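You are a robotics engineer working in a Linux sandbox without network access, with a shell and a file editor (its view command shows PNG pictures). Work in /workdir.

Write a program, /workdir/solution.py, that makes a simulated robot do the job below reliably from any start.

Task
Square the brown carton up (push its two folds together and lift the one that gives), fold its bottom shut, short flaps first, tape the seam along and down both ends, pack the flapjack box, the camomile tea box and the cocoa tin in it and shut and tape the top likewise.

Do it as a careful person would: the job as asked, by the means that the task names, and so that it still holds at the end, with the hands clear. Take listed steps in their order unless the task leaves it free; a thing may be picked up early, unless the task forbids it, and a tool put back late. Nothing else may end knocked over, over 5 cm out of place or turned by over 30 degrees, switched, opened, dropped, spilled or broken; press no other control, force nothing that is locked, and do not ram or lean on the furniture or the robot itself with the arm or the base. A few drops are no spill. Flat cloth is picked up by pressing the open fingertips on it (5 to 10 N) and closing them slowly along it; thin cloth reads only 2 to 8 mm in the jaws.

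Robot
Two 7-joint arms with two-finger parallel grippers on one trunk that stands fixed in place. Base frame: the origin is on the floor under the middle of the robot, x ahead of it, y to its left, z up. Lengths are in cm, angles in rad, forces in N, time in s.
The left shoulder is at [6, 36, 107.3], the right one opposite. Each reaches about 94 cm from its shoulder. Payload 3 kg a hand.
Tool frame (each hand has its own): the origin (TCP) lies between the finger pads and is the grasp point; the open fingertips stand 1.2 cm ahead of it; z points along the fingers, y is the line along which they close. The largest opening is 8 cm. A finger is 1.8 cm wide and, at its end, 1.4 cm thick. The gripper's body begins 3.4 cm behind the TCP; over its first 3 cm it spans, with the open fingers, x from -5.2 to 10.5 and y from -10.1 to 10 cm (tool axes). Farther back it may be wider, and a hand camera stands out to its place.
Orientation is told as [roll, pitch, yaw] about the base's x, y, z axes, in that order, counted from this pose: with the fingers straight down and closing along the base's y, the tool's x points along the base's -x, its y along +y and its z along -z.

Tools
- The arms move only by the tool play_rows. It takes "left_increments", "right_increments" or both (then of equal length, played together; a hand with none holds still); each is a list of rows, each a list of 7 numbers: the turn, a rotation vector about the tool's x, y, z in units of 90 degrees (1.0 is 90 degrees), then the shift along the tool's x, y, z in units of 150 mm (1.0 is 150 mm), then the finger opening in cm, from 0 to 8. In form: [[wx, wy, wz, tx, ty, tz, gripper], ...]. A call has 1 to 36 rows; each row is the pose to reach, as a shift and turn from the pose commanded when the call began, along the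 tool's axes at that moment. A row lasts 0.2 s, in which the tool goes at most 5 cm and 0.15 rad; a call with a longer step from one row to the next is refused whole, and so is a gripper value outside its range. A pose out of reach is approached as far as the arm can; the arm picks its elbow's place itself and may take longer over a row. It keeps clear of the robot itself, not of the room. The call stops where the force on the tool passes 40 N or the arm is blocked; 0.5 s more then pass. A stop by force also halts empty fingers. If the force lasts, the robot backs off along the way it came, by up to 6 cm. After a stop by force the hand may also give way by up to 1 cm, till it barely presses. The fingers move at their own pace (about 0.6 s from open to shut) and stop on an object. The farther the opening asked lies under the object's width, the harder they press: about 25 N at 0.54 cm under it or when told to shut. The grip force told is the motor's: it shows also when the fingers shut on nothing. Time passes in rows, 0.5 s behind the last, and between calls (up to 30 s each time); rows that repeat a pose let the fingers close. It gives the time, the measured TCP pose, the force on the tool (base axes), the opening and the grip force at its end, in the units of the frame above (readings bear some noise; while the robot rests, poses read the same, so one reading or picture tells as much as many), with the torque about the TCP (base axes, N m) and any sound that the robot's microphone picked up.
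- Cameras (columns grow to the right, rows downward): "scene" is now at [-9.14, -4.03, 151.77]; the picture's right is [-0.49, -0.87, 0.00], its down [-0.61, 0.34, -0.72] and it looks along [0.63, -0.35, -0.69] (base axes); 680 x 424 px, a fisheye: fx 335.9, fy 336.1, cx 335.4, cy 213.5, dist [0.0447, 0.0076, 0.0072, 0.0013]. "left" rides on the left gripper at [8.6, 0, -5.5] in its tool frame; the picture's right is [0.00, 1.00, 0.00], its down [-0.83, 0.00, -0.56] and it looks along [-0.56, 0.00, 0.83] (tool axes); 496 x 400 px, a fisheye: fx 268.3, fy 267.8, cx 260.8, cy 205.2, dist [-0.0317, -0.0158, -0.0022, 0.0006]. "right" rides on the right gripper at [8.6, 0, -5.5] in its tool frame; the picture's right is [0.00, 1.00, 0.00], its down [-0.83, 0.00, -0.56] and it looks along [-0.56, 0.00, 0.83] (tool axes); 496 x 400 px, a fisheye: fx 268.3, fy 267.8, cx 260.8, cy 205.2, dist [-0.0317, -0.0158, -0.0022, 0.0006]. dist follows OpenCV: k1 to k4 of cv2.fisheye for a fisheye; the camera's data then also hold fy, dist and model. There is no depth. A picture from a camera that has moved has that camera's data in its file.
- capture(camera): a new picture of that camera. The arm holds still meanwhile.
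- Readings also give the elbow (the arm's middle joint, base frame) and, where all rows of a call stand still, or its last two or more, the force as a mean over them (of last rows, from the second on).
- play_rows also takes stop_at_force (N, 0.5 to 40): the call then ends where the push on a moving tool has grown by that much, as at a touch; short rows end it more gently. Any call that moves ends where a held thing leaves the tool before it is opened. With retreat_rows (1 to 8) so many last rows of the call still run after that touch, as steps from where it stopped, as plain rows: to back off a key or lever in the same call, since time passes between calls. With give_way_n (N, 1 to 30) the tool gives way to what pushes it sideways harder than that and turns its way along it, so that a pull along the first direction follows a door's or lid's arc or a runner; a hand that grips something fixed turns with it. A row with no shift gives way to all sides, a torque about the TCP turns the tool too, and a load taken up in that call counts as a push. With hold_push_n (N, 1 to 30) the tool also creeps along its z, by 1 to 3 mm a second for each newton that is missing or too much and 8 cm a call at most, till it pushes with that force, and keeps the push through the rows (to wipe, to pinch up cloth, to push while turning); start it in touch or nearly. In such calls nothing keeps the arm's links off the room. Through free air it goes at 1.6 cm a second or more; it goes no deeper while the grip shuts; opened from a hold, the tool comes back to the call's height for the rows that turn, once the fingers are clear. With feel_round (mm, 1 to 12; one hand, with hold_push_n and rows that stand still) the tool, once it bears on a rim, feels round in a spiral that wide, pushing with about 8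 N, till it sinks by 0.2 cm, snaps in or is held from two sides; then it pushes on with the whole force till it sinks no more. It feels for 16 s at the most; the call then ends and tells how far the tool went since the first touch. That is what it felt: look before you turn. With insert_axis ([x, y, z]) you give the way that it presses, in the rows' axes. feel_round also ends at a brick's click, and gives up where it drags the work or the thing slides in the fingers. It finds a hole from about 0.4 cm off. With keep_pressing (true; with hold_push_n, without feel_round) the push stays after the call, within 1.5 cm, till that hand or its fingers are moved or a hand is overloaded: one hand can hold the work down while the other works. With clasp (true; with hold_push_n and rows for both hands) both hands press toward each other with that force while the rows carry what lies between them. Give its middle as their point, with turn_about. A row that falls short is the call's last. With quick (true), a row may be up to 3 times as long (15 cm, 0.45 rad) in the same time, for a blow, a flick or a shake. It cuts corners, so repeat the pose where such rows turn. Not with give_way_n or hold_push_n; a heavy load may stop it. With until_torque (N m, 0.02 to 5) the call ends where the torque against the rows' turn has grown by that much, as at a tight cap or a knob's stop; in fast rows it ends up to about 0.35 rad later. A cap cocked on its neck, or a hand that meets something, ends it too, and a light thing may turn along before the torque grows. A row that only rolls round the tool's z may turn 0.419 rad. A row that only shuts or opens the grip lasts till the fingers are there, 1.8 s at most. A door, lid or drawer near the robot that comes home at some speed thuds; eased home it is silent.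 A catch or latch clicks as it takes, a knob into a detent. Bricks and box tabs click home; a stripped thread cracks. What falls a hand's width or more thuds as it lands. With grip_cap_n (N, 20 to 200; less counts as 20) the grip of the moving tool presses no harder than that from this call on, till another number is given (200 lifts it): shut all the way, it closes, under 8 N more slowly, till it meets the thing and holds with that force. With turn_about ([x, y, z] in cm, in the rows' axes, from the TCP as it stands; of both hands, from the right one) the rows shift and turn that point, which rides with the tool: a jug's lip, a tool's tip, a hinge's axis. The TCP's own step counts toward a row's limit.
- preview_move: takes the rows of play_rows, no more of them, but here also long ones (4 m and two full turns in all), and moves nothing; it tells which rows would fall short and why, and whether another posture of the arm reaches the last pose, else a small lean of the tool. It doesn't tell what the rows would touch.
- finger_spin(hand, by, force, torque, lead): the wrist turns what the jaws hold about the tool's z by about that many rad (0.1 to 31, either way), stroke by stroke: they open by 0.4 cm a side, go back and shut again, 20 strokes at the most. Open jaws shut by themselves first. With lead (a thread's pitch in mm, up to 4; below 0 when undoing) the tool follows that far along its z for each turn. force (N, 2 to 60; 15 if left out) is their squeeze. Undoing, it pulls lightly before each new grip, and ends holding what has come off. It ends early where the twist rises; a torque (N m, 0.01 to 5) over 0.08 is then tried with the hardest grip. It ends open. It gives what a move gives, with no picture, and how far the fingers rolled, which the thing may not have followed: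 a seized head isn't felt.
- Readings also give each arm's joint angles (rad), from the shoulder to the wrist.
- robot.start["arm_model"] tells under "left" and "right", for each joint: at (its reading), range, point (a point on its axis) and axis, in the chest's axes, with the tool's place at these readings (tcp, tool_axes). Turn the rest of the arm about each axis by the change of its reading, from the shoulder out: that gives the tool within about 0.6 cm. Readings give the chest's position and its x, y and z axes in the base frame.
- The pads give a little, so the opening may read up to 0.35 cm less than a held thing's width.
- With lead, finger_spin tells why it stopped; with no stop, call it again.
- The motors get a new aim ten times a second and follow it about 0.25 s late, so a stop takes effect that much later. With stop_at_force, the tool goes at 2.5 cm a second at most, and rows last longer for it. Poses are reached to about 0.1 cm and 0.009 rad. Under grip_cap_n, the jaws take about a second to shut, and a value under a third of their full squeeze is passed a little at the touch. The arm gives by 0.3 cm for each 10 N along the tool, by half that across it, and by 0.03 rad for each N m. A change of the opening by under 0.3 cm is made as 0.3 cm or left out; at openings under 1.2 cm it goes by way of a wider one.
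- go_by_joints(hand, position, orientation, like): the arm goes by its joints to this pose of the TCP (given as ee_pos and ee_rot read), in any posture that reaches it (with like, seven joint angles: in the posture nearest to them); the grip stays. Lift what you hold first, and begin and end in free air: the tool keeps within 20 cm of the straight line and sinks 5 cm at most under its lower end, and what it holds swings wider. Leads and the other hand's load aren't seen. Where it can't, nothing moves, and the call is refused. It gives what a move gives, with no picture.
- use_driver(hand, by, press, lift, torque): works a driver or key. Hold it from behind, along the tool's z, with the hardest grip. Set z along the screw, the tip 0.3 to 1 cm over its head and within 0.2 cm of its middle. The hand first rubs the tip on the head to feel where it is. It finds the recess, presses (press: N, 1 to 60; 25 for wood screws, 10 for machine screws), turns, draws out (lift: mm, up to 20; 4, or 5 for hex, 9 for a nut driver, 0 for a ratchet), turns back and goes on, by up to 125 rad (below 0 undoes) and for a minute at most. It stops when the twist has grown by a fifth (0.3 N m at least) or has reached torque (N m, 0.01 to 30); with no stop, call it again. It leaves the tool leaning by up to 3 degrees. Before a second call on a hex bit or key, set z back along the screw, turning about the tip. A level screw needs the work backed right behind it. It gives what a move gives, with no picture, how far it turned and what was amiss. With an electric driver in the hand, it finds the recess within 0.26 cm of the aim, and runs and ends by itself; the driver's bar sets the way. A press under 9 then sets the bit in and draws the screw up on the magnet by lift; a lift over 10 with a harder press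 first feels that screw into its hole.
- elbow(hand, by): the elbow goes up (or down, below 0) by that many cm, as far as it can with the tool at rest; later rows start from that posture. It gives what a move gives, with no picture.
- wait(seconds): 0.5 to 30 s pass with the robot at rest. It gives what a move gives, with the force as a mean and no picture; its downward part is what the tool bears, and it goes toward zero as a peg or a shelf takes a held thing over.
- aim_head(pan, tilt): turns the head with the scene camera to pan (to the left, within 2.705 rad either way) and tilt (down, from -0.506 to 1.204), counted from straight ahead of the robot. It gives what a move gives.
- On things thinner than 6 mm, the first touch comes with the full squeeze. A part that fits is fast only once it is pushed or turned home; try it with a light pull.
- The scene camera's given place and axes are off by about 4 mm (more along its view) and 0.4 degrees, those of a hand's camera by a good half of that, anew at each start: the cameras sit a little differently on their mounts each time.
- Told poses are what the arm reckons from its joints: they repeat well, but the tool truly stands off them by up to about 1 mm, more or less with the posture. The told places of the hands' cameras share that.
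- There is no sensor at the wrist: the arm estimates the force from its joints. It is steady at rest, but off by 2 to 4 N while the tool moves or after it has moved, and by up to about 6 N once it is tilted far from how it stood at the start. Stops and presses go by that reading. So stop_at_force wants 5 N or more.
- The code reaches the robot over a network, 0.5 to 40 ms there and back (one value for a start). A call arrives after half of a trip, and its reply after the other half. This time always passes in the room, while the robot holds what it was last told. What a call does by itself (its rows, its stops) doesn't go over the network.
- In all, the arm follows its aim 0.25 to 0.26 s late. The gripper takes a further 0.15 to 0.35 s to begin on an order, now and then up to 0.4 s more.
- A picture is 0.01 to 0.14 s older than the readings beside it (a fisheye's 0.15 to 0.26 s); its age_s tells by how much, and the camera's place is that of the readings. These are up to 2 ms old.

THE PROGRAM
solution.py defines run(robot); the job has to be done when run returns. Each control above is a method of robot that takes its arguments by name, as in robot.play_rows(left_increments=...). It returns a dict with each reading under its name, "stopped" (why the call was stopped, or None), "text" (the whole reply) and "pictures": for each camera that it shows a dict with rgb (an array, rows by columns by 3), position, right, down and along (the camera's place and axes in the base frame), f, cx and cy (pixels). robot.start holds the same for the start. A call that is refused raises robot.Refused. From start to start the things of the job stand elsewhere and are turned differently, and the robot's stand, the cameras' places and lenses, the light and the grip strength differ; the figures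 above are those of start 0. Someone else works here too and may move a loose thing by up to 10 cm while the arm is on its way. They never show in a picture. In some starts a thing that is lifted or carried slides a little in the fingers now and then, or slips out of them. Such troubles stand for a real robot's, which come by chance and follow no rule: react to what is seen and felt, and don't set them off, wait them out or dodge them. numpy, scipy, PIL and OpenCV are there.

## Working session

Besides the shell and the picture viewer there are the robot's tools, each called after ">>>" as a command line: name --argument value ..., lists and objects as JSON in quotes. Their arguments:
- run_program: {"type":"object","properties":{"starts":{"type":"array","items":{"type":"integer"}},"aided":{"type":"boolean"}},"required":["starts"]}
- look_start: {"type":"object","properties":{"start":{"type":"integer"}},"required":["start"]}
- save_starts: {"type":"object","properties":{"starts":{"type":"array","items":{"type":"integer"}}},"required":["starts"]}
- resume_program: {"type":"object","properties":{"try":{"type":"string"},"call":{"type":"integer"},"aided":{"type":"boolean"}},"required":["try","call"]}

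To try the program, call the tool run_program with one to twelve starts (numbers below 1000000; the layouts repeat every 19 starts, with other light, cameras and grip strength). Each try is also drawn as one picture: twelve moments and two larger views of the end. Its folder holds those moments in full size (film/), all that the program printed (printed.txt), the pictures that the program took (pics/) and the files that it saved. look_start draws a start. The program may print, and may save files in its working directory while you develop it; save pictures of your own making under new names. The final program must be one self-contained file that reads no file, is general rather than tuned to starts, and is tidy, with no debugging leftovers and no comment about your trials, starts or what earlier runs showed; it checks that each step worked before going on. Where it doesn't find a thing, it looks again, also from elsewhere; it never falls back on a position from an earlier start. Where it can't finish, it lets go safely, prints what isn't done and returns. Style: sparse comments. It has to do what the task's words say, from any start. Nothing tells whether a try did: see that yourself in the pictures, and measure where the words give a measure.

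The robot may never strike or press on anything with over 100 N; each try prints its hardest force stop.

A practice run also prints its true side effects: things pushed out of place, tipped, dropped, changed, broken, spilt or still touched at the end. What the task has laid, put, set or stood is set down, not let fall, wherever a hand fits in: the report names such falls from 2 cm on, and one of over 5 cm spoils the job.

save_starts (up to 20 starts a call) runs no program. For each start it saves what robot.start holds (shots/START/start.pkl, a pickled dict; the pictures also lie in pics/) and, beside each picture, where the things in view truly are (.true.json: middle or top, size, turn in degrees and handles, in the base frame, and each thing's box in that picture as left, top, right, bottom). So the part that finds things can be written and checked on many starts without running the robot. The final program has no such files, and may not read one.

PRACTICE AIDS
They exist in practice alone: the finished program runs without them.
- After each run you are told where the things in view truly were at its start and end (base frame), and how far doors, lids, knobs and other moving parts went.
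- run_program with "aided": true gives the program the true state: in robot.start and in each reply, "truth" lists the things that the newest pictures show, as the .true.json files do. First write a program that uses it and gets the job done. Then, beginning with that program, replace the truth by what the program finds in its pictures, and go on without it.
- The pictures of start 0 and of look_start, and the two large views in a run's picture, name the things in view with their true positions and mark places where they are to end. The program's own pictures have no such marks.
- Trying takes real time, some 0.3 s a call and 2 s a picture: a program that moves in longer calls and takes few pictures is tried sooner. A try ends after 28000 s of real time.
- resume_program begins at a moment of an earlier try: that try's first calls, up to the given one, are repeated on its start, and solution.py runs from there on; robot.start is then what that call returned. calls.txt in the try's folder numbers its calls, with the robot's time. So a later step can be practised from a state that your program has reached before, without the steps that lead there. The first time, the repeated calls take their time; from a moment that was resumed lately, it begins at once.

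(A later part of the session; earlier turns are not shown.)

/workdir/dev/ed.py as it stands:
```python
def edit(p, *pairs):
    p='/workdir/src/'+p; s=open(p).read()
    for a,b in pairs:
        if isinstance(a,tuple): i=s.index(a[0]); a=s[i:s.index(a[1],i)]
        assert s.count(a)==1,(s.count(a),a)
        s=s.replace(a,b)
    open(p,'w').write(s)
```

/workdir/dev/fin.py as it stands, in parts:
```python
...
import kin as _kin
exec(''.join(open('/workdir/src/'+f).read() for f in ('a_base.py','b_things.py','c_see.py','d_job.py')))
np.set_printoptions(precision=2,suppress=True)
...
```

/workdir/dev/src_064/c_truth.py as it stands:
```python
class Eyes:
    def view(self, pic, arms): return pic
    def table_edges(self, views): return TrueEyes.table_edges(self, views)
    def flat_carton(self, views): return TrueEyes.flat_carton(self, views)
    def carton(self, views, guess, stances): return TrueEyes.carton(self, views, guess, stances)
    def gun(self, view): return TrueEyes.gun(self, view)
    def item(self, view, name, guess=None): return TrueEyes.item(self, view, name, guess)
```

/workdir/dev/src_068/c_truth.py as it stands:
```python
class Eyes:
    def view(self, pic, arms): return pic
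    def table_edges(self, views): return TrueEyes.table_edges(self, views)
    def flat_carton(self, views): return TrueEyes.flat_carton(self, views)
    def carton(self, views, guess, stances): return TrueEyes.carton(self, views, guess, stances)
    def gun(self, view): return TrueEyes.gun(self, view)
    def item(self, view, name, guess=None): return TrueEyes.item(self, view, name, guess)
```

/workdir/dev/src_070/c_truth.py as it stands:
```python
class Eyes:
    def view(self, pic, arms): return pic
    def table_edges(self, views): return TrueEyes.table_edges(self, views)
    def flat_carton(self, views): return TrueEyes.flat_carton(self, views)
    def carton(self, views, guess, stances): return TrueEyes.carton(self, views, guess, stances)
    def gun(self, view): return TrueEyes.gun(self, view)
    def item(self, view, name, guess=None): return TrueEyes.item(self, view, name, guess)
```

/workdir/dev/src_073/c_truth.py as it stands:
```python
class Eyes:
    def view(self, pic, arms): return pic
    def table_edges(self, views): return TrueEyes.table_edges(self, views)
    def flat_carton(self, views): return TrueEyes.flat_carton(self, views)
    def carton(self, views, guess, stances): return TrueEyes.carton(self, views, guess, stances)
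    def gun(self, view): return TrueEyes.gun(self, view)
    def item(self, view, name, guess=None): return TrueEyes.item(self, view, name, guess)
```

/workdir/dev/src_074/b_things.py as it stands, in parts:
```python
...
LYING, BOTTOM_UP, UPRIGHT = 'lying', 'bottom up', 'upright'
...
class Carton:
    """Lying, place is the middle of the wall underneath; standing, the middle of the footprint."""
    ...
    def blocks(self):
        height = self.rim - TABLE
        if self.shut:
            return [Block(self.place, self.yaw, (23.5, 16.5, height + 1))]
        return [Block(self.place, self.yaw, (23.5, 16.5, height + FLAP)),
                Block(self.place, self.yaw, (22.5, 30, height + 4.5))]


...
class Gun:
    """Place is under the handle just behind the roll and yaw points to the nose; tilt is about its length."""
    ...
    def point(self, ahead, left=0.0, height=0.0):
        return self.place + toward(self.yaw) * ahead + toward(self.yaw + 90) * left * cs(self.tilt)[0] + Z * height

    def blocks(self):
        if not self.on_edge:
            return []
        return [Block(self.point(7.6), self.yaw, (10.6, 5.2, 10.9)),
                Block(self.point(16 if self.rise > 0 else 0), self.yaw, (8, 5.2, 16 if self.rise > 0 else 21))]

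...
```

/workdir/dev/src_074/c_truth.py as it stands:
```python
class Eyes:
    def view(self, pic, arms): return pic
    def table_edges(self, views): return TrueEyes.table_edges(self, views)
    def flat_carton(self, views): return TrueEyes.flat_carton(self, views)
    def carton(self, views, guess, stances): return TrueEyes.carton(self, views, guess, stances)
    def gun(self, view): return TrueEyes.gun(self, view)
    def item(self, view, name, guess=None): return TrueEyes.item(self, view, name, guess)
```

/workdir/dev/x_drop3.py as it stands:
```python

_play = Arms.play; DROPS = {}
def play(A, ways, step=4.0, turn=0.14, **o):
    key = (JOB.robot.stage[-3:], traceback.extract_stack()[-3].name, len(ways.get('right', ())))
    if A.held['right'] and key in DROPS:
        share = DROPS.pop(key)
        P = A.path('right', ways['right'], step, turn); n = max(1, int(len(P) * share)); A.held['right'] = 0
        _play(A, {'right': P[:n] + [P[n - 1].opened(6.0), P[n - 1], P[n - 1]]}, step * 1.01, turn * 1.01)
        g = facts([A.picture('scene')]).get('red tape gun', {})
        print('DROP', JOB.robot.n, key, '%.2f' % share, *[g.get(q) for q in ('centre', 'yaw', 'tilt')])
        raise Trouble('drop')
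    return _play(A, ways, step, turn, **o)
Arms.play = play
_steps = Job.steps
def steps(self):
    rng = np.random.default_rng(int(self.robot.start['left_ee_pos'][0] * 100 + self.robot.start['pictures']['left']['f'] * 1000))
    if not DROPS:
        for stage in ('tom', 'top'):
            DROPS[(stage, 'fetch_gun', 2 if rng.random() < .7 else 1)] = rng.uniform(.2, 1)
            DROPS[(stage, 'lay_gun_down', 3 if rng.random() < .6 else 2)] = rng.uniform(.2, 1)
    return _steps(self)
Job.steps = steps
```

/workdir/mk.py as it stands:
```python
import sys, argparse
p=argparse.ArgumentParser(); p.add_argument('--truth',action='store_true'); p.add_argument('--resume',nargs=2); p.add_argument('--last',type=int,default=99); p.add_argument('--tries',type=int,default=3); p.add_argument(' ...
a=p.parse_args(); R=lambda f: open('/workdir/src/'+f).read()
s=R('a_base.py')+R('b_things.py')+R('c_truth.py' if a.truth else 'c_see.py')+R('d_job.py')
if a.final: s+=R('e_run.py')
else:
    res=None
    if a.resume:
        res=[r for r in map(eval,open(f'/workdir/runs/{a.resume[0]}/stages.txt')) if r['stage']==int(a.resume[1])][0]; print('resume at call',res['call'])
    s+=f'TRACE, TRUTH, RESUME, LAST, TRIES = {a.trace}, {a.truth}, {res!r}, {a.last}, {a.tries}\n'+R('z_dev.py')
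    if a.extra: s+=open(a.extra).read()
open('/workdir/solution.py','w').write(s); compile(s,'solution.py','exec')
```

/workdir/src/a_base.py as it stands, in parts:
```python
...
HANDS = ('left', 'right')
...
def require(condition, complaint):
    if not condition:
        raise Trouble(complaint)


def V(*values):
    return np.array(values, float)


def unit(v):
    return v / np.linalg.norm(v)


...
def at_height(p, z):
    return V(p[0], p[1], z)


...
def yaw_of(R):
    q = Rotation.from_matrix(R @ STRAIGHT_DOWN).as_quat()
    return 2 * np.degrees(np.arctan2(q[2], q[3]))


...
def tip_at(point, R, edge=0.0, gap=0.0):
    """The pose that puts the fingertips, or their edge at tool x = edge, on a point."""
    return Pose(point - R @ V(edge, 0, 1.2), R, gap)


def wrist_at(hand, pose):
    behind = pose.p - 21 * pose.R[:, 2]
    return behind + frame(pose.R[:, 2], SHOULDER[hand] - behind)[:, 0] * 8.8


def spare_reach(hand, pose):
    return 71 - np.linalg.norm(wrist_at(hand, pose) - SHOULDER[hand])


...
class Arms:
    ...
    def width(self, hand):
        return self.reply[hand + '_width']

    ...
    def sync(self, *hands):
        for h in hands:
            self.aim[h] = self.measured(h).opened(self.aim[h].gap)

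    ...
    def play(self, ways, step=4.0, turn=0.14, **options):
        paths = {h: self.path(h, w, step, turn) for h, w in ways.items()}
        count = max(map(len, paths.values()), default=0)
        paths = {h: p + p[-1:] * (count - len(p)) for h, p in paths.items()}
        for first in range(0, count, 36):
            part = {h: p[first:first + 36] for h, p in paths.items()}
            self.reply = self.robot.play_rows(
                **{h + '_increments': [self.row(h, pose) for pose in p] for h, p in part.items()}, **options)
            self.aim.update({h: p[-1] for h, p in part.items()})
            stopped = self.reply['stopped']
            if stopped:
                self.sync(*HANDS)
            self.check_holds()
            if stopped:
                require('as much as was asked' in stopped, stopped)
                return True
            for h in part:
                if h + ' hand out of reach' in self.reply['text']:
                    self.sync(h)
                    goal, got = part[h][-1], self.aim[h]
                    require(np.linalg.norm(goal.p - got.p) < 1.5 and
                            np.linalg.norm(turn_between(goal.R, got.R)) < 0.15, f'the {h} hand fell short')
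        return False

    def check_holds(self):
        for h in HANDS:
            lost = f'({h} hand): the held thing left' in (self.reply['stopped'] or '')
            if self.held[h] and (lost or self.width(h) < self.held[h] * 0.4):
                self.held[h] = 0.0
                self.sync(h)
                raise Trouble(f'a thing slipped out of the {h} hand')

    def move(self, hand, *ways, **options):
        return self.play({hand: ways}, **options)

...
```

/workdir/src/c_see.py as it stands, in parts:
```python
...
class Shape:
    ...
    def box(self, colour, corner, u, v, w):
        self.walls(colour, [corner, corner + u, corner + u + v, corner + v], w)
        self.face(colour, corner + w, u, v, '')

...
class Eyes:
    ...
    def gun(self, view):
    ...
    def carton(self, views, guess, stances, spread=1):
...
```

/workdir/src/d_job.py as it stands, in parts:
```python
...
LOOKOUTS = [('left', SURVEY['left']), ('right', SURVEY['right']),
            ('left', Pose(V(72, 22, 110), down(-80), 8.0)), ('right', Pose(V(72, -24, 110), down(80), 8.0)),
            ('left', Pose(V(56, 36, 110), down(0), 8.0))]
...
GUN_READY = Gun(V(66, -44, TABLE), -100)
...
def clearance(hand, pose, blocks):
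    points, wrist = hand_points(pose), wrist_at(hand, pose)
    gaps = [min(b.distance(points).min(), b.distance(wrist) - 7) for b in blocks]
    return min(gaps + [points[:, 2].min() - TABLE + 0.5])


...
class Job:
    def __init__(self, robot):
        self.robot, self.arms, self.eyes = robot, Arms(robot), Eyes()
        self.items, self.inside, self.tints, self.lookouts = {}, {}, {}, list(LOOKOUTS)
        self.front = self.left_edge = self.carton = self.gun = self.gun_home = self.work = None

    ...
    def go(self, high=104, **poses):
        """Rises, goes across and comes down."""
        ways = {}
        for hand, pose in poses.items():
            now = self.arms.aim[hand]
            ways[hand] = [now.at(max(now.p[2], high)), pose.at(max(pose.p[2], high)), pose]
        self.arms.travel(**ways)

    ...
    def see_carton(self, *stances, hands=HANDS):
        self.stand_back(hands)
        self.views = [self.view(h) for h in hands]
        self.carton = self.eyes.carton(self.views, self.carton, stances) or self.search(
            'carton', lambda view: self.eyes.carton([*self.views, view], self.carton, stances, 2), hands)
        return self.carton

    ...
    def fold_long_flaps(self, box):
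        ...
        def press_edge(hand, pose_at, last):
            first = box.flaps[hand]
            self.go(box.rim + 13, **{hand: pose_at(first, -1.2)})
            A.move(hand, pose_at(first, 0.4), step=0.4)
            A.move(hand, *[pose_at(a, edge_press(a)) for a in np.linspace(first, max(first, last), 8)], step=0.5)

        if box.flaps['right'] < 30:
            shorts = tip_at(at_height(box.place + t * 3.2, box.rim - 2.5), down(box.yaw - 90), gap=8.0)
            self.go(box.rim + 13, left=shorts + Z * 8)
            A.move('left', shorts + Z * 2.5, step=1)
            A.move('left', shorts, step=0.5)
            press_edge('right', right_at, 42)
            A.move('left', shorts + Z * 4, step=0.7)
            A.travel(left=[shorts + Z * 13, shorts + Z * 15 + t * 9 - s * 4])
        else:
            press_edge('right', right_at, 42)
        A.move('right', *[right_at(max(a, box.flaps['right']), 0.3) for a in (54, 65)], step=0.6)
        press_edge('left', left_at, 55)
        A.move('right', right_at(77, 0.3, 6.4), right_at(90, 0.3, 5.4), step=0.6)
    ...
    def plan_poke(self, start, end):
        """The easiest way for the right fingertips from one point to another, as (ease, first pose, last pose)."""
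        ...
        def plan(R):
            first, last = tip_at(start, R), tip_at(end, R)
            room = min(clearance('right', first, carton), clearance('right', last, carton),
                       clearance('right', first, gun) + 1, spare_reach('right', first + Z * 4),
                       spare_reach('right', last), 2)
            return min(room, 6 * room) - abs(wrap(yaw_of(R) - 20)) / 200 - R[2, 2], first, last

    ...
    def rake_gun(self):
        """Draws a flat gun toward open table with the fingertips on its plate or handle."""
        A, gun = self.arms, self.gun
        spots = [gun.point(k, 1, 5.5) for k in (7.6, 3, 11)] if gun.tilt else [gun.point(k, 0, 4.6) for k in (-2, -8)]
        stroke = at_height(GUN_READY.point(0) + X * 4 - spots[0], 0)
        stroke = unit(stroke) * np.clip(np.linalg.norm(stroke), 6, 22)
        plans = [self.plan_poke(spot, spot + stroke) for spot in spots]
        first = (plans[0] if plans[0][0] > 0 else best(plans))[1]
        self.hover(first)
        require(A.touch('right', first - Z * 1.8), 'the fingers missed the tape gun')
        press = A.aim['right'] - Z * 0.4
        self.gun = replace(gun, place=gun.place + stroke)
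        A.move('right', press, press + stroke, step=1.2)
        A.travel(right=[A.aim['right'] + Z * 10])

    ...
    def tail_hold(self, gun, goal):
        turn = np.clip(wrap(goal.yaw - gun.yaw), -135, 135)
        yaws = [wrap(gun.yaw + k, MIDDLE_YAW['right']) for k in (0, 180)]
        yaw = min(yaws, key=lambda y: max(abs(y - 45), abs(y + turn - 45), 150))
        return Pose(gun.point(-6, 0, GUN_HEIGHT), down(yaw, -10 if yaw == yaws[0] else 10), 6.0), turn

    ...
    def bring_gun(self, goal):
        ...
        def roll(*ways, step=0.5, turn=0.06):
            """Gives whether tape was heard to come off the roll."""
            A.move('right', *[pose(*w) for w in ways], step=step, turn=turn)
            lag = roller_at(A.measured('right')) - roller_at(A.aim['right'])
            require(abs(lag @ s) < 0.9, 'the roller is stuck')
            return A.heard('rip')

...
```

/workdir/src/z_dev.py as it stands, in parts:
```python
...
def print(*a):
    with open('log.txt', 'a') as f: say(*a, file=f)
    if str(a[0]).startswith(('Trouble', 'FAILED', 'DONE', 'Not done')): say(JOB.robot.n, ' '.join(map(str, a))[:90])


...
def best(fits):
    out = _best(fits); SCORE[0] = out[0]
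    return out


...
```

View /tmp/a.png

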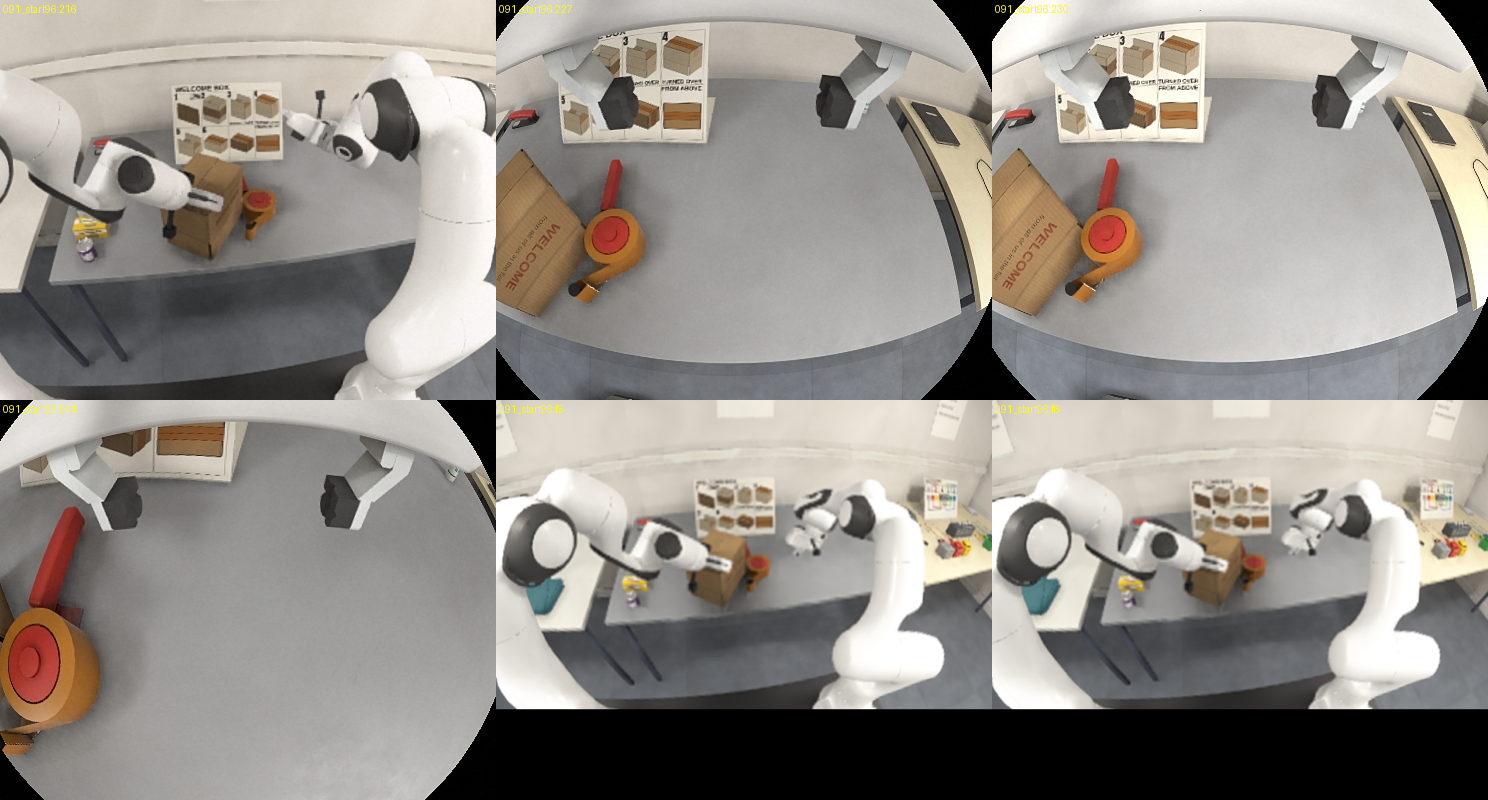

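```bash
cd /workdir && cat dev/pv.py dev/ed.py | head -60; python - <<'E'
exec(open('dev/ed.py').read())
edit('d_job.py',("""            self.go(box.rim + 13, left=shorts + Z * 8)
            A.move('left', shorts + Z * 2.5, step=1)
""","""            lead = s * 0.8 * np.sign(int(box.flaps['near'] > 66) - int(box.flaps['far'] > 66))
            self.go(box.rim + 13, left=shorts + lead + Z * 8)
            A.move('left', shorts + lead + Z * 5.7, shorts + Z * 2.5, step=1)
"""))
edit('d_job.py',("s * 0.8 * np.sign(int(box.flaps['near'] > 66) - int(box.flaps['far'] > 66))","s * 0.8 * (int(box.flaps['near'] > 66) - int(box.flaps['far'] > 66))"))
E
python - <<'E'
import numpy as np
R=lambda f: open('/workdir/src/'+f).read()
exec(R('a_base.py')+R('b_things.py')+R('c_see.py')+R('d_job.py'))
np.set_printoptions(precision=2,suppress=True)
j=Job.__new__(Job); j.carton=Carton(BOTTOM_UP,V(63.4,-3,74),-32,88,dict(right=93,left=93,far=93,near=75)); gun=j.gun=Gun(V(74.9,-18.6,74),-176.2)
spots=[gun.point(k, 0, 4.6) for k in (-2, -8)]
stroke = at_height(GUN_READY.point(0) + X * 4 - spots[0], 0); stroke = unit(stroke) * np.clip(np.linalg.norm(stroke), 6, 22); print(stroke)
for sp in spots:
    e,f,l=j.plan_poke(sp,sp+stroke); print(e,f.p,f.R.T,yaw_of(f.R))
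h=j.tail_hold(gun,GUN_READY)[0]; print(h.p,yaw_of(h.R),clearance('right',h,j.carton.blocks()),spare_reach('right',h), wrist_at('right',h))
E
grep -n "def gun_shape" -A25 src/c_see.py | head -50
```

```text
import sys,glob,pickle,os,time,json; sys.path.insert(0,'/workdir/dev')
from v import loadp,find,tile
R_=lambda f: open('/workdir/src/'+f).read()
exec(R_('a_base.py')+R_('b_things.py')+R_('c_see.py'))
TRUTH=False
exec(R_('z_dev.py').split('class Counting')[0].replace('def print(','def _print(')); exec('def brief'+R_('z_dev.py').split('def brief')[1].split('def logged')[0])
class FA(Arms):
    def __init__(self,r): self.reply=r
TINTS={}
def mk(f):
    p=loadp(f); key=(os.path.dirname(f),p['camera'])
    if key not in TINTS:
        q=loadp(sorted(glob.glob(key[0]+'/*_'+key[1]+'.pkl'))[0]); TINTS[key]=View(q,FA(q['reply'])).tint
    v=View(p,FA(p['reply']),TINTS[key]); v.pic=p; v.file=f; return v
def files(pat): return sorted(glob.glob('/workdir/runs/'+pat))
TE=TrueEyes()
EY=Eyes()
def draw(v,shape,place,yaw,im=None,col=(0,255,0)):
    im=v.pic['rgb'].copy() if im is None else im; R=rot(Z,yaw); P=shape.edges[:,0]; P=P[shape.visible(P,(v.position-place)@R)]
    for x,y in v.pixels(place+P@R.T): cv2.circle(im,(int(x*16),int(y*16)),10,col,-1,cv2.LINE_AA,4)
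    return im
def up(im): return np.ascontiguousarray(im[::-1,::-1])
def truth_at(v):
    return v
def edit(p, *pairs):
    p='/workdir/src/'+p; s=open(p).read()
    for a,b in pairs:
        if isinstance(a,tuple): i=s.index(a[0]); a=s[i:s.index(a[1],i)]
        assert s.count(a)==1,(s.count(a),a)
        s=s.replace(a,b)
    open(p,'w').write(s)
[ -5.74 -21.24   0.  ]
2.841025403784439 [ 77.1  -19.03  79.64] [[-0.96 -0.27  0.04]
 [-0.21  0.84  0.5 ]
 [-0.17  0.47 -0.87]] 14.999999999999998
2.841025403784439 [ 82.73 -18.65  79.64] [[-0.95 -0.19 -0.25]
 [-0.29  0.85  0.43]
 [ 0.13  0.48 -0.87]] 14.999999999999998
[ 80.89 -18.2   76.9 ] 3.800000000000011 0.9652642549492221 -1.3683788685901703 [ 76.08 -19.91  99.09]
240:def gun_shape(tilt, rise):
241-    shape, roll = Shape(1.0), V(7.6, 2.45, -2.4)
242-    shape.box('red', V(-11.1, -1.1, -1.5), X * 12.3, Y * 2.2, Z * 3.0)
243-    shape.face('red', V(-11.1, -1.1, -1.5), X * 12.3, Y * 2.2, '')
244-    shape.drum('orange', 'red', roll, 5.3, 4.8)
245-    for end in (roll, roll + Z * 4.8):
246-        shape.spots['orange'] += shape.ring(end, 4.5)
247-        shape.line(shape.ring(end, 3.7))
248-    if tilt:
249-        plate = V((0.35, 3.7, -2.7), (10.9, 3.7, -2.7), (19.1, -3.5, -2.7), (11, -3, -2.7), (0.35, -1.8, -2.7))
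250-        shape.face('steel', plate[0], plate[1] - plate[0], -Y * 6.2, '')
251-        shape.face('steel', plate[1], (plate[2] - plate[1]) * 0.6, -Y * 2.8, '')
252-        shape.line([*plate, plate[0]])
253-    R = rot(Y, -rise) @ rot(X, tilt)
254-    middle = V(7.6, 2.45 * cs(tilt)[0], {0: 2.9, 180: 2.8, 90: 5.9, -90: 5.3}[tilt])
255-    return shape.finish(R, middle - R @ V(7.6, 2.45, 0))
256-
257-
258-def carton_shape(carton):
259-    shape, (co, si) = Shape(2.0), cs(carton.skew)
260-    length = X * 2 * (HALF_LENGTH + BOARD)
261-    if carton.stance == LYING:
262-        corner, depth = V(-HALF_LENGTH - BOARD, -WALL / 2 - FLAP, 0), Y * (WALL + 2 * FLAP)
263-        side = V(15 * co, 0, 15 * si + 2 * BOARD)
264-        if carton.skew < 5:
265-            shape.face('board', corner + V(BOARD, 0, 0.8), X * 37, depth, 'btlr')
```

```bash
cd /workdir && python - <<'E'
exec(open('dev/ed.py').read())
edit('d_job.py',("""            first, last = tip_at(start, R), tip_at(end, R)
""","""            lowest = R[:, :2] @ (np.clip(-4 * R[2, :2], -1, 1) * (0.9, 1.4))
            first, last = tip_at(start - lowest, R), tip_at(end - lowest, R)
"""),
("""        plans = [self.plan_poke(spot, spot + stroke) for spot in spots]
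        first = (plans[0] if plans[0][0] > 0 else best(plans))[1]
""","""        plans = [self.plan_poke(spot, spot + stroke) for spot in np.roll(spots, -self.rakes, 0)]
        first = (plans[0] if plans[0][0] > 0 else best(plans))[1]
        self.rakes += 1
"""),
("""        self.items, self.inside, self.tints, self.lookouts = {}, {}, {}, list(LOOKOUTS)
""","""        self.items, self.inside, self.tints, self.lookouts, self.rakes = {}, {}, {}, list(LOOKOUTS), 0
"""))
E
python - <<'E'
import re
for st,call,place,yaw in ((94,117,'63.4, -2.5',-28.9),(96,141,'62.2, -3.3',-29.8)):
    f=f'/workdir/runs/091_start{st}/stages.txt'
    rs=[eval(l) for l in open(f)]
    r=dict([r for r in rs if r['stage']==3][0]); r['call']=call
    r['state']=re.sub(r"stance='bottom up', place=array\(\[[^\]]*\]\), yaw=np.float64\([^)]*\)",f"stance='bottom up', place=array([{place}, 74.]), yaw={yaw}",r['state'])
    open(f.replace('stages.txt','stages_old.txt'),'w').write(open(f).read())
    open(f,'w').write(repr(r)+'\n')
E
cat > dev/x_fold.py <<'E'
def _fg(self, stance):
    self.see_carton(stance, hands=['right']); print('DONE fold'); raise SystemExit
Job.fetch_gun = _fg
E
python mk.py --resume 091_start94 3 --last 3 --extra dev/x_fold.py
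```

```text
resume at call 117
```

>>> resume_program --try "runs/091_start94" --call 117 --aided true

```text
start 94: the program ran to its end; ended at 407 s after 79 calls; force stops 0; side effects: welcome carton back bottom is still touched; welcome carton front bottom is still touched; picture: runs/092_start94/film.png
truly, at the start (base frame, cm): brown carton middle [64.1, -24.8, 74.2], turned -67.0 degrees; flapjack box middle [66.6, 19.4, 76.1], turned 26.0 degrees; brown carton inside top [59.5, -26.7, 81.8], turned -67.0 degrees; camomile tea box middle [82.1, 7.9, 76.4], turned -139.0 degrees; cocoa tin middle [69.7, 4.4, 76.8], turned -72.0 degrees; brown carton left bottom flap middle [54.5, -25.1, 74.8], turned to 0.0 degrees (shut 90.0, open 0.0); brown carton front bottom flap middle [55.5, -28.5, 74.2], turned to 0.0 degrees (shut 90.0, open 0.0); brown carton back bottom flap middle [61.4, -42.3, 75.1], turned to 0.0 degrees (shut 90.0, open 0.0); brown carton left wall middle [62.7, -21.6, 74.8], turned to 2.0 degrees (shut 90.0, open 0.0); brown carton back wall middle [70.0, -38.6, 75.1], turned to 178.0 degrees (shut 90.0, open 0.0); brown carton left top flap middle [71.0, -18.0, 74.8], turned to 0.0 degrees (shut 90.0, open 0.0); brown carton front top flap middle [72.7, -21.1, 74.2], turned to 0.0 degrees (shut 90.0, open 0.0); brown carton back top flap middle [78.6, -34.9, 75.1], turned to 0.0 degrees (shut 90.0, open 0.0); red tape gun middle [74.4, -58.1, 76.9], turned 17.0 degrees
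truly, at the end (base frame, cm): brown carton middle [60.2, -8.9, 87.1], turned -24.0 degrees; flapjack box middle [65.5, 33.1, 76.1], turned -90.0 degrees; brown carton inside top [63.4, -1.9, 92.1], turned -24.0 degrees; camomile tea box middle [74.8, 33.0, 76.4], turned 90.0 degrees; cocoa tin middle [56.1, 33.2, 76.8], turned -102.0 degrees; brown carton left bottom flap middle [56.9, 0.9, 92.3], turned to 90.0 degrees (shut 90.0, open 0.0); brown carton left wall middle [53.5, 2.6, 87.1], turned to 87.5 degrees (shut 90.0, open 0.0); brown carton front bottom flap middle [61.8, -5.4, 92.7], turned to 90.3 degrees (shut 90.0, open 0.0); brown carton back bottom flap middle [65.5, 1.4, 92.7], turned to 90.3 degrees (shut 90.0, open 0.0); brown carton back wall middle [67.1, 4.9, 87.1], turned to 92.5 degrees (shut 90.0, open 0.0); brown carton right bottom flap middle [70.4, -4.9, 92.3], turned to 90.0 degrees (shut 90.0, open 0.0); brown carton left top flap middle [53.5, 2.6, 78.1], turned to -0.1 degrees (shut 90.0, open 0.0); brown carton front top flap middle [60.2, -8.8, 77.8], turned to 1.0 degrees (shut 90.0, open 0.0); brown carton back top flap middle [67.1, 4.9, 77.8], turned to 0.0 degrees (shut 90.0, open 0.0); brown carton right wall middle [73.9, -6.6, 87.1], turned to 87.5 degrees (shut 90.0, open 0.0); brown carton right top flap middle [73.8, -6.6, 78.2], turned to 0.1 degrees (shut 90.0, open 0.0)
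truly, parts that move: brown carton left bottom flap turns from 90 (shut) to 0 (open) degrees: 0 at the start, 0 to 110.6 on the way, 90 at the end; brown carton front bottom flap turns from 90 (shut) to 0 (open) degrees: 0 at the start, -1.5 to 90.3 on the way, 90.3 at the end; brown carton back bottom flap turns from 90 (shut) to 0 (open) degrees: 0 at the start, -4.7 to 90.3 on the way, 90.3 at the end; brown carton left wall turns from 90 (shut) to 0 (open) degrees: 2 at the start, 2 to 90.7 on the way, 87.5 at the end; brown carton back wall turns from 90 (shut) to 0 (open) degrees: 178 at the start, 89.3 to 178 on the way, 92.5 at the end; brown carton left top flap turns from 90 (shut) to 0 (open) degrees: 0 at the start, -0.1 to 0 on the way, -0.1 at the end; brown carton front top flap turns from 90 (shut) to 0 (open) degrees: 0 at the start, -0.5 to 2.1 on the way, 1 at the end; brown carton back top flap turns from 90 (shut) to 0 (open) degrees: 0 at the start, -1 to 1.8 on the way, 0 at the end
136 Trouble: stopped in row 6 (left hand): the held thing left the tool; the commanded pose is
155 Trouble: stopped in row 4 (left hand): the held thing left the tool; the commanded pose is
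172 Trouble: stopped in row 5 (left hand): the held thing left the tool; the commanded pose is
196 DONE fold
```

```bash
cd /workdir && cat runs/092_start94/log.txt | cut -c1-300; cat runs/092_start94/calls.txt | sed -n 117,140p
```

```text
== 3 shut and tape the bottom 117
  121 carton 1.12 bottom up (63.4,-2.4) -29.3 sk92 r2 l2 f56 n88  | true bottom up (63.7,-2.8) -27.0 sk87 r-1 l-1 n90 f55 3s
  STOP 135 stopped in row 6 (left hand): the held thing left the tool; the commanded pose is now the measured one
  at 135 Trouble ['attempt:1705', '<lambda>:1714', 'seal:1538', 'hold_shut:1517', 'fold_long_flaps:1268', 'mv:1851', 'move:207', 'play:188'] [-0.6  0.9  4.5] [-0.6 -1.2  5.4] 0.0 0.0 [56.8  1.4 96.7] [68.6 -7.5 94.7]
Trouble: stopped in row 6 (left hand): the held thing left the tool; the commanded pose is now the measured one
  145 carton 1.24 bottom up (63.6,-2.8) -22.7 sk89 r48 l36 f88 n90  | true bottom up (63.7,-3.2) -21.0 sk87 r48 l37 n89 f88 3s
  STOP 154 stopped in row 4 (left hand): the held thing left the tool; the commanded pose is now the measured one
  at 154 Trouble ['attempt:1705', '<lambda>:1714', 'seal:1538', 'hold_shut:1517', 'fold_long_flaps:1268', 'mv:1851', 'move:207', 'play:188'] [-3.5  0.2  3.6] [-0.2 -1.4  5.8] 0.0 0.0 [56.7  0.6 97.2] [69.3 -7.2 94.7]
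Trouble: stopped in row 4 (left hand): the held thing left the tool; the commanded pose is now the measured one
  162 carton 1.22 bottom up (63.4,-2.4) -22.2 sk89 r50 l38 f90 n88  | true bottom up (63.5,-2.8) -20.0 sk87 r50 l37 n89 f88 3s
  STOP 171 stopped in row 5 (left hand): the held thing left the tool; the commanded pose is now the measured one
  at 171 Trouble ['attempt:1705', '<lambda>:1714', 'seal:1538', 'hold_shut:1517', 'fold_long_flaps:1268', 'mv:1851', 'move:207', 'play:188'] [-0.6  1.9  2.7] [ 1.1 -0.5  7.4] 0.0 0.0 [56.5  0.8 97.1] [69.1 -6.6 94.6]
Trouble: stopped in row 5 (left hand): the held thing left the tool; the commanded pose is now the measured one
  179 carton 1.18 bottom up (63.3,-2.1) -21.3 sk88 r51 l36 f92 n88  | true bottom up (63.4,-2.6) -19.0 sk87 r51 l37 n89 f88 3s
  196 carton 1.18 bottom up (63.4,-1.0) -25.1 sk87 r93 l92 f93 n80  | true bottom up (63.6,-2.0) -24.0 sk88 r90 l90 n90 f90 
DONE fold
117 269.4 s play_rows
118 270.5 s play_rows
119 271.5 s wait
120 271.6 s capture
121 271.6 s capture
122 277.4 s play_rows
123 279.3 s play_rows
124 280.9 s play_rows
125 283.4 s play_rows
126 284.9 s play_rows
127 288.4 s play_rows
128 290.8 s play_rows
129 292.8 s play_rows
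130 294.6 s play_rows
131 298.3 s play_rows
132 299.9 s play_rows
133 303.8 s play_rows
134 305.5 s play_rows
135 307.5 s play_rows
136 307.5 s capture
137 308.9 s play_rows
138 310.2 s play_rows
139 311.0 s play_rows
140 311.9 s play_rows
```

```bash
cd /workdir && sed -n 1268p solution.py; grep -h -A1 "held thing left" runs/0[6-9]*/log.txt | grep "  at " | sed -E 's/.*\[(.[a-z_<>]+:[^]]*)\].*/\1/' | sed -E "s/:[0-9]+//g; s/'//g" | sort | uniq -c | sort -rn | head -20; grep -h "held thing left" runs/09*/printed.txt | head
```

```text
        A.move('left', left_at(70, 0.15), left_at(82, 0.1), self.seam_hold(box, 0.1, 0.0), step=0.6)
      9 clear_table, park, set_aside, play, check_holds
      7 pack, put_in, play, check_holds
      5 attempt, <lambda>, seal, lay_gun_down, mv, move, play, check_holds
      4 clear_table, park, set_aside, play, play, check_holds
      4 attempt, <lambda>, seal, hold_shut, fold_long_flaps, mv, move, play
      3 fetch_gun, take_gun, mv, move, play, check_holds
      3 fetch_gun, mv, move, play, check_holds
      2 clear_table, park, set_aside, play, require
      1 pack, put_in, play, require
      1 pack, put_in, play, play, check_holds
      1 fetch_gun, take_gun, mv, move, play, play, check_holds
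      1 fetch_gun, take_gun, bring_gun, flip_gun, mv, move, play, check_holds
      1 fetch_gun, mv, move, play, play, check_holds
      1 attempt, <lambda>, seal, lay_gun_down, mv, move, play, play
      1 attempt, <lambda>, seal, hold_shut, fold_long_flaps, press_edge, mv, move
374 Trouble: stopped in row 22 (left hand): the held thing left the tool; the commanded pose i
136 Trouble: stopped in row 6 (left hand): the held thing left the tool; the commanded pose is
155 Trouble: stopped in row 4 (left hand): the held thing left the tool; the commanded pose is
172 Trouble: stopped in row 5 (left hand): the held thing left the tool; the commanded pose is
```

```bash
cd /workdir && grep -h "STOP" runs/0[5-9]*/log.txt | sed -E 's/ +STOP [0-9]+ //; s/[0-9]+/N/g' | cut -c1-70 | sort | uniq -c | sort -rn | head -20
```

```text
     29 stopped in row N (left hand): the held thing left the tool; the comman
     23 stopped in row N (right hand): the force on the tool passed its limit 
     17 stopped in row N (right hand): the held thing left the tool; the comma
     13 stopped in row N (left hand): the force on the tool passed its limit a
      7 stopped in row N (left hand): the arm was blocked (forearm on somethin
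      3 stopped in row N (right hand): the arm was blocked; the commanded pose
      1 stopped in row N (left hand): the arm was blocked (hand on something o
```

```bash
cd /workdir && python - <<'E'
exec(open('dev/ed.py').read())
edit('a_base.py',("""            stopped = self.reply['stopped']
            if stopped:
                self.sync(*HANDS)
            self.check_holds()
            if stopped:
                require(""","""            stopped, meant = self.reply['stopped'], dict(self.aim)
            if stopped:
                self.sync(*HANDS)
            self.check_holds()
            # Shut, empty fingers that brush a flap can be taken for a hold.
            if any(map(self.lost, HANDS)):
                done = first + int(stopped.split()[3]) - 1
                rest = {h: paths[h][done:] if h in paths else [meant[h]] for h in HANDS}
                return self.play(rest, step, turn, **options)
            if stopped:
                require("""),
("""    def check_holds(self):
        for h in HANDS:
            lost = f'({h} hand): the held thing left' in (self.reply['stopped'] or '')
            if self.held[h] and (lost or self.width(h) < self.held[h] * 0.4):
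""","""    def lost(self, hand):
        return f'({hand} hand): the held thing left' in (self.reply['stopped'] or '')

    def check_holds(self):
        for h in HANDS:
            if self.held[h] and (self.lost(h) or self.width(h) < self.held[h] * 0.4):
"""))
E
python mk.py --resume 091_start94 3 --last 3 --extra dev/x_fold.py
```

```text
resume at call 117
```

>>> resume_program --try "runs/091_start94" --call 117 --aided true

```text
start 94: the program ran to its end; ended at 318 s after 26 calls; force stops 0; side effects: welcome carton back bottom is still touched; welcome carton front bottom is still touched; picture: runs/093_start94/film.png
truly, at the start (base frame, cm): brown carton middle [64.1, -24.8, 74.2], turned -67.0 degrees; flapjack box middle [66.6, 19.4, 76.1], turned 26.0 degrees; brown carton inside top [59.5, -26.7, 81.8], turned -67.0 degrees; camomile tea box middle [82.1, 7.9, 76.4], turned -139.0 degrees; cocoa tin middle [69.7, 4.4, 76.8], turned -72.0 degrees; brown carton left bottom flap middle [54.5, -25.1, 74.8], turned to 0.0 degrees (shut 90.0, open 0.0); brown carton front bottom flap middle [55.5, -28.5, 74.2], turned to 0.0 degrees (shut 90.0, open 0.0); brown carton back bottom flap middle [61.4, -42.3, 75.1], turned to 0.0 degrees (shut 90.0, open 0.0); brown carton left wall middle [62.7, -21.6, 74.8], turned to 2.0 degrees (shut 90.0, open 0.0); brown carton back wall middle [70.0, -38.6, 75.1], turned to 178.0 degrees (shut 90.0, open 0.0); brown carton left top flap middle [71.0, -18.0, 74.8], turned to 0.0 degrees (shut 90.0, open 0.0); brown carton front top flap middle [72.7, -21.1, 74.2], turned to 0.0 degrees (shut 90.0, open 0.0); brown carton back top flap middle [78.6, -34.9, 75.1], turned to 0.0 degrees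 (shut 90.0, open 0.0); red tape gun middle [74.4, -58.1, 76.9], turned 17.0 degrees
truly, at the end (base frame, cm): brown carton middle [60.3, -10.1, 87.1], turned -28.0 degrees; flapjack box middle [65.5, 33.1, 76.1], turned -90.0 degrees; brown carton inside top [63.9, -3.3, 92.1], turned -28.0 degrees; camomile tea box middle [74.8, 33.0, 76.4], turned 90.0 degrees; cocoa tin middle [56.1, 33.2, 76.8], turned -102.0 degrees; brown carton left bottom flap middle [57.5, -0.1, 92.3], turned to 90.0 degrees (shut 90.0, open 0.0); brown carton left wall middle [54.2, 1.8, 87.1], turned to 87.8 degrees (shut 90.0, open 0.0); brown carton back bottom flap middle [66.2, -0.1, 92.7], turned to 90.3 degrees (shut 90.0, open 0.0); brown carton front bottom flap middle [62.1, -6.7, 92.7], turned to 90.3 degrees (shut 90.0, open 0.0); brown carton back wall middle [68.0, 3.2, 87.1], turned to 92.2 degrees (shut 90.0, open 0.0); brown carton right bottom flap middle [70.7, -6.8, 92.3], turned to 90.0 degrees (shut 90.0, open 0.0); brown carton left top flap middle [54.2, 1.8, 78.1], turned to -0.1 degrees (shut 90.0, open 0.0); brown carton back top flap middle [67.9, 3.2, 77.8], turned to 0.3 degrees (shut 90.0, open 0.0); brown carton front top flap middle [60.3, -10.1, 77.8], turned to 0.5 degrees (shut 90.0, open 0.0); brown carton right wall middle [74.0, -8.7, 87.1], turned to 87.8 degrees (shut 90.0, open 0.0); brown carton right top flap middle [74.0, -8.7, 78.2], turned to 0.1 degrees (shut 90.0, open 0.0)
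truly, parts that move: brown carton left bottom flap turns from 90 (shut) to 0 (open) degrees: 0 at the start, 0 to 110.9 on the way, 90 at the end; brown carton front bottom flap turns from 90 (shut) to 0 (open) degrees: 0 at the start, -1.4 to 90.3 on the way, 90.3 at the end; brown carton back bottom flap turns from 90 (shut) to 0 (open) degrees: 0 at the start, -1.3 to 90.3 on the way, 90.3 at the end; brown carton left wall turns from 90 (shut) to 0 (open) degrees: 2 at the start, 2 to 88.2 on the way, 87.8 at the end; brown carton back wall turns from 90 (shut) to 0 (open) degrees: 178 at the start, 91.8 to 178 on the way, 92.2 at the end; brown carton left top flap turns from 90 (shut) to 0 (open) degrees: 0 at the start, -0.1 to 0 on the way, -0.1 at the end; brown carton front top flap turns from 90 (shut) to 0 (open) degrees: 0 at the start, 0 to 1.3 on the way, 0.5 at the end; brown carton back top flap turns from 90 (shut) to 0 (open) degrees: 0 at the start, 0 to 1 on the way, 0.3 at the end
143 DONE fold
```

```bash
cd /workdir && cat runs/093_start94/log.txt | cut -c1-200; python mk.py --resume 091_start96 3 --last 3 --extra dev/x_fold.py
```

```text
== 3 shut and tape the bottom 117
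  121 carton 1.12 bottom up (63.4,-2.4) -29.3 sk92 r2 l2 f56 n88  | true bottom up (63.7,-2.8) -27.0 sk87 r-1 l-1 n90 f55 3s
  143 carton 1.22 bottom up (64.0,-2.6) -28.1 sk88 r93 l93 f93 n76  | true bottom up (64.2,-3.5) -28.0 sk88 r90 l90 n90 f90 
DONE fold
resume at call 141
```

>>> resume_program --try "runs/091_start96" --call 141 --aided true

```text
start 96: the program ran to its end; ended at 365 s after 26 calls; force stops 0; side effects: welcome carton back bottom is still touched; welcome carton front bottom is still touched; picture: runs/094_start96/film.png
truly, at the start (base frame, cm): brown carton middle [66.6, -15.0, 74.2], turned -87.0 degrees; flapjack box middle [71.8, 6.3, 76.1], turned 152.0 degrees; brown carton inside top [61.7, -15.3, 81.8], turned -87.0 degrees; camomile tea box middle [86.4, 13.6, 76.4], turned -152.0 degrees; cocoa tin middle [60.6, 16.3, 76.8], turned 78.0 degrees; brown carton back bottom flap middle [58.1, -30.5, 75.1], turned to 0.0 degrees (shut 90.0, open 0.0); brown carton back wall middle [67.5, -30.0, 75.1], turned to 178.0 degrees (shut 90.0, open 0.0); brown carton back top flap middle [76.9, -29.5, 75.1], turned to 0.0 degrees (shut 90.0, open 0.0); brown carton front bottom flap middle [57.3, -15.6, 74.2], turned to 0.0 degrees (shut 90.0, open 0.0); brown carton left bottom flap middle [57.5, -12.0, 74.8], turned to 0.0 degrees (shut 90.0, open 0.0); brown carton left wall middle [66.5, -11.5, 74.8], turned to 2.0 degrees (shut 90.0, open 0.0); brown carton front top flap middle [76.0, -14.5, 74.2], turned to 0.0 degrees (shut 90.0, open 0.0); brown carton left top flap middle [75.4, -11.0, 74.8], turned to 0.0 degrees (shut 90.0, open 0.0); red tape gun middle [81.9, -57.9, 76.9], turned 28.0 degrees
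truly, at the end (base frame, cm): brown carton middle [59.0, -9.6, 87.1], turned -35.0 degrees; flapjack box middle [75.1, 32.9, 76.1], turned 90.0 degrees; brown carton inside top [63.4, -3.3, 92.1], turned -35.0 degrees; camomile tea box middle [65.5, 32.9, 76.4], turned -90.0 degrees; cocoa tin middle [56.0, 33.0, 76.8], turned 48.0 degrees; brown carton left bottom flap middle [57.4, 0.7, 92.3], turned to 90.0 degrees (shut 90.0, open 0.0); brown carton left wall middle [54.4, 3.0, 87.1], turned to 88.4 degrees (shut 90.0, open 0.0); brown carton front bottom flap middle [61.1, -6.5, 92.7], turned to 90.3 degrees (shut 90.0, open 0.0); brown carton back bottom flap middle [65.9, -0.4, 92.7], turned to 90.3 degrees (shut 90.0, open 0.0); brown carton back wall middle [68.1, 2.7, 87.1], turned to 91.6 degrees (shut 90.0, open 0.0); brown carton right bottom flap middle [69.6, -7.6, 92.3], turned to 90.0 degrees (shut 90.0, open 0.0); brown carton left top flap middle [54.4, 3.0, 78.1], turned to -0.0 degrees (shut 90.0, open 0.0); brown carton front top flap middle [59.0, -9.6, 77.8], turned to -0.2 degrees (shut 90.0, open 0.0); brown carton back top flap middle [68.0, 2.7, 77.8], turned to 1.1 degrees (shut 90.0, open 0.0); brown carton right wall middle [72.7, -9.8, 87.1], turned to 88.4 degrees (shut 90.0, open 0.0); brown carton right top flap middle [72.7, -9.9, 78.2], turned to 0.0 degrees (shut 90.0, open 0.0)
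truly, parts that move: brown carton back bottom flap turns from 90 (shut) to 0 (open) degrees: 0 at the start, -5.7 to 90.3 on the way, 90.3 at the end; brown carton back wall turns from 90 (shut) to 0 (open) degrees: 178 at the start, 89.3 to 178 on the way, 91.6 at the end; brown carton back top flap turns from 90 (shut) to 0 (open) degrees: 0 at the start, 0 to 2 on the way, 1.1 at the end; brown carton front bottom flap turns from 90 (shut) to 0 (open) degrees: 0 at the start, -1.4 to 90.3 on the way, 90.3 at the end; brown carton left bottom flap turns from 90 (shut) to 0 (open) degrees: 0 at the start, 0 to 110.2 on the way, 90 at the end; brown carton left wall turns from 90 (shut) to 0 (open) degrees: 2 at the start, 2 to 90.7 on the way, 88.4 at the end; brown carton front top flap turns from 90 (shut) to 0 (open) degrees: 0 at the start, -0.7 to 2 on the way, -0.2 at the end; brown carton left top flap turns from 90 (shut) to 0 (open) degrees: 0 at the start, 0 to 0 on the way, -0 at the end
167 DONE fold
```

```bash
cd /workdir && cat runs/094_start96/log.txt | cut -c1-200
```

```text
== 3 shut and tape the bottom 141
  145 carton 1.23 bottom up (62.2,-3.3) -29.9 sk89 r2 l2 f56 n88  | true bottom up (62.4,-3.4) -28.0 sk87 r0 l-1 n84 f53 4s
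  167 carton 1.17 bottom up (63.0,-2.9) -35.6 sk88 r93 l93 f92 n81  | true bottom up (63.6,-3.4) -35.0 sk88 r90 l90 n90 f90 
DONE fold
```

```bash
cd /workdir && python - <<'E'
import re
f='/workdir/runs/091_start96/stages.txt'
r=eval(open(f).read()); r['call']=224
s=r['state']
s=re.sub(r"'carton': Carton\(.*?taped=False\)","'carton': Carton(stance='bottom up', place=array([63.4,-3.0,74.]), yaw=-32., skew=88., flaps=dict(right=93,left=93,far=93,near=75))",s)
s=re.sub(r"'gun': Gun\(.*?rise=0\)","'gun': None",s)
r['state']=s; open(f,'w').write(repr(r)+'\n')
E
cat > dev/x_bring.py <<'E'
def _seal(self, stance):
    self.bring_gun(GUN_READY); print('DONE bring')
Job.seal = _seal
E
sed -i "s/traceback.extract_stack()\[-3\].name/[f.name for f in traceback.extract_stack() if f.name not in ('play', 'move', 'mv')][-1]/" dev/x_drop3.py
python mk.py --resume 091_start96 3 --last 3 --extra dev/x_bring.py
```

```text
resume at call 224
```

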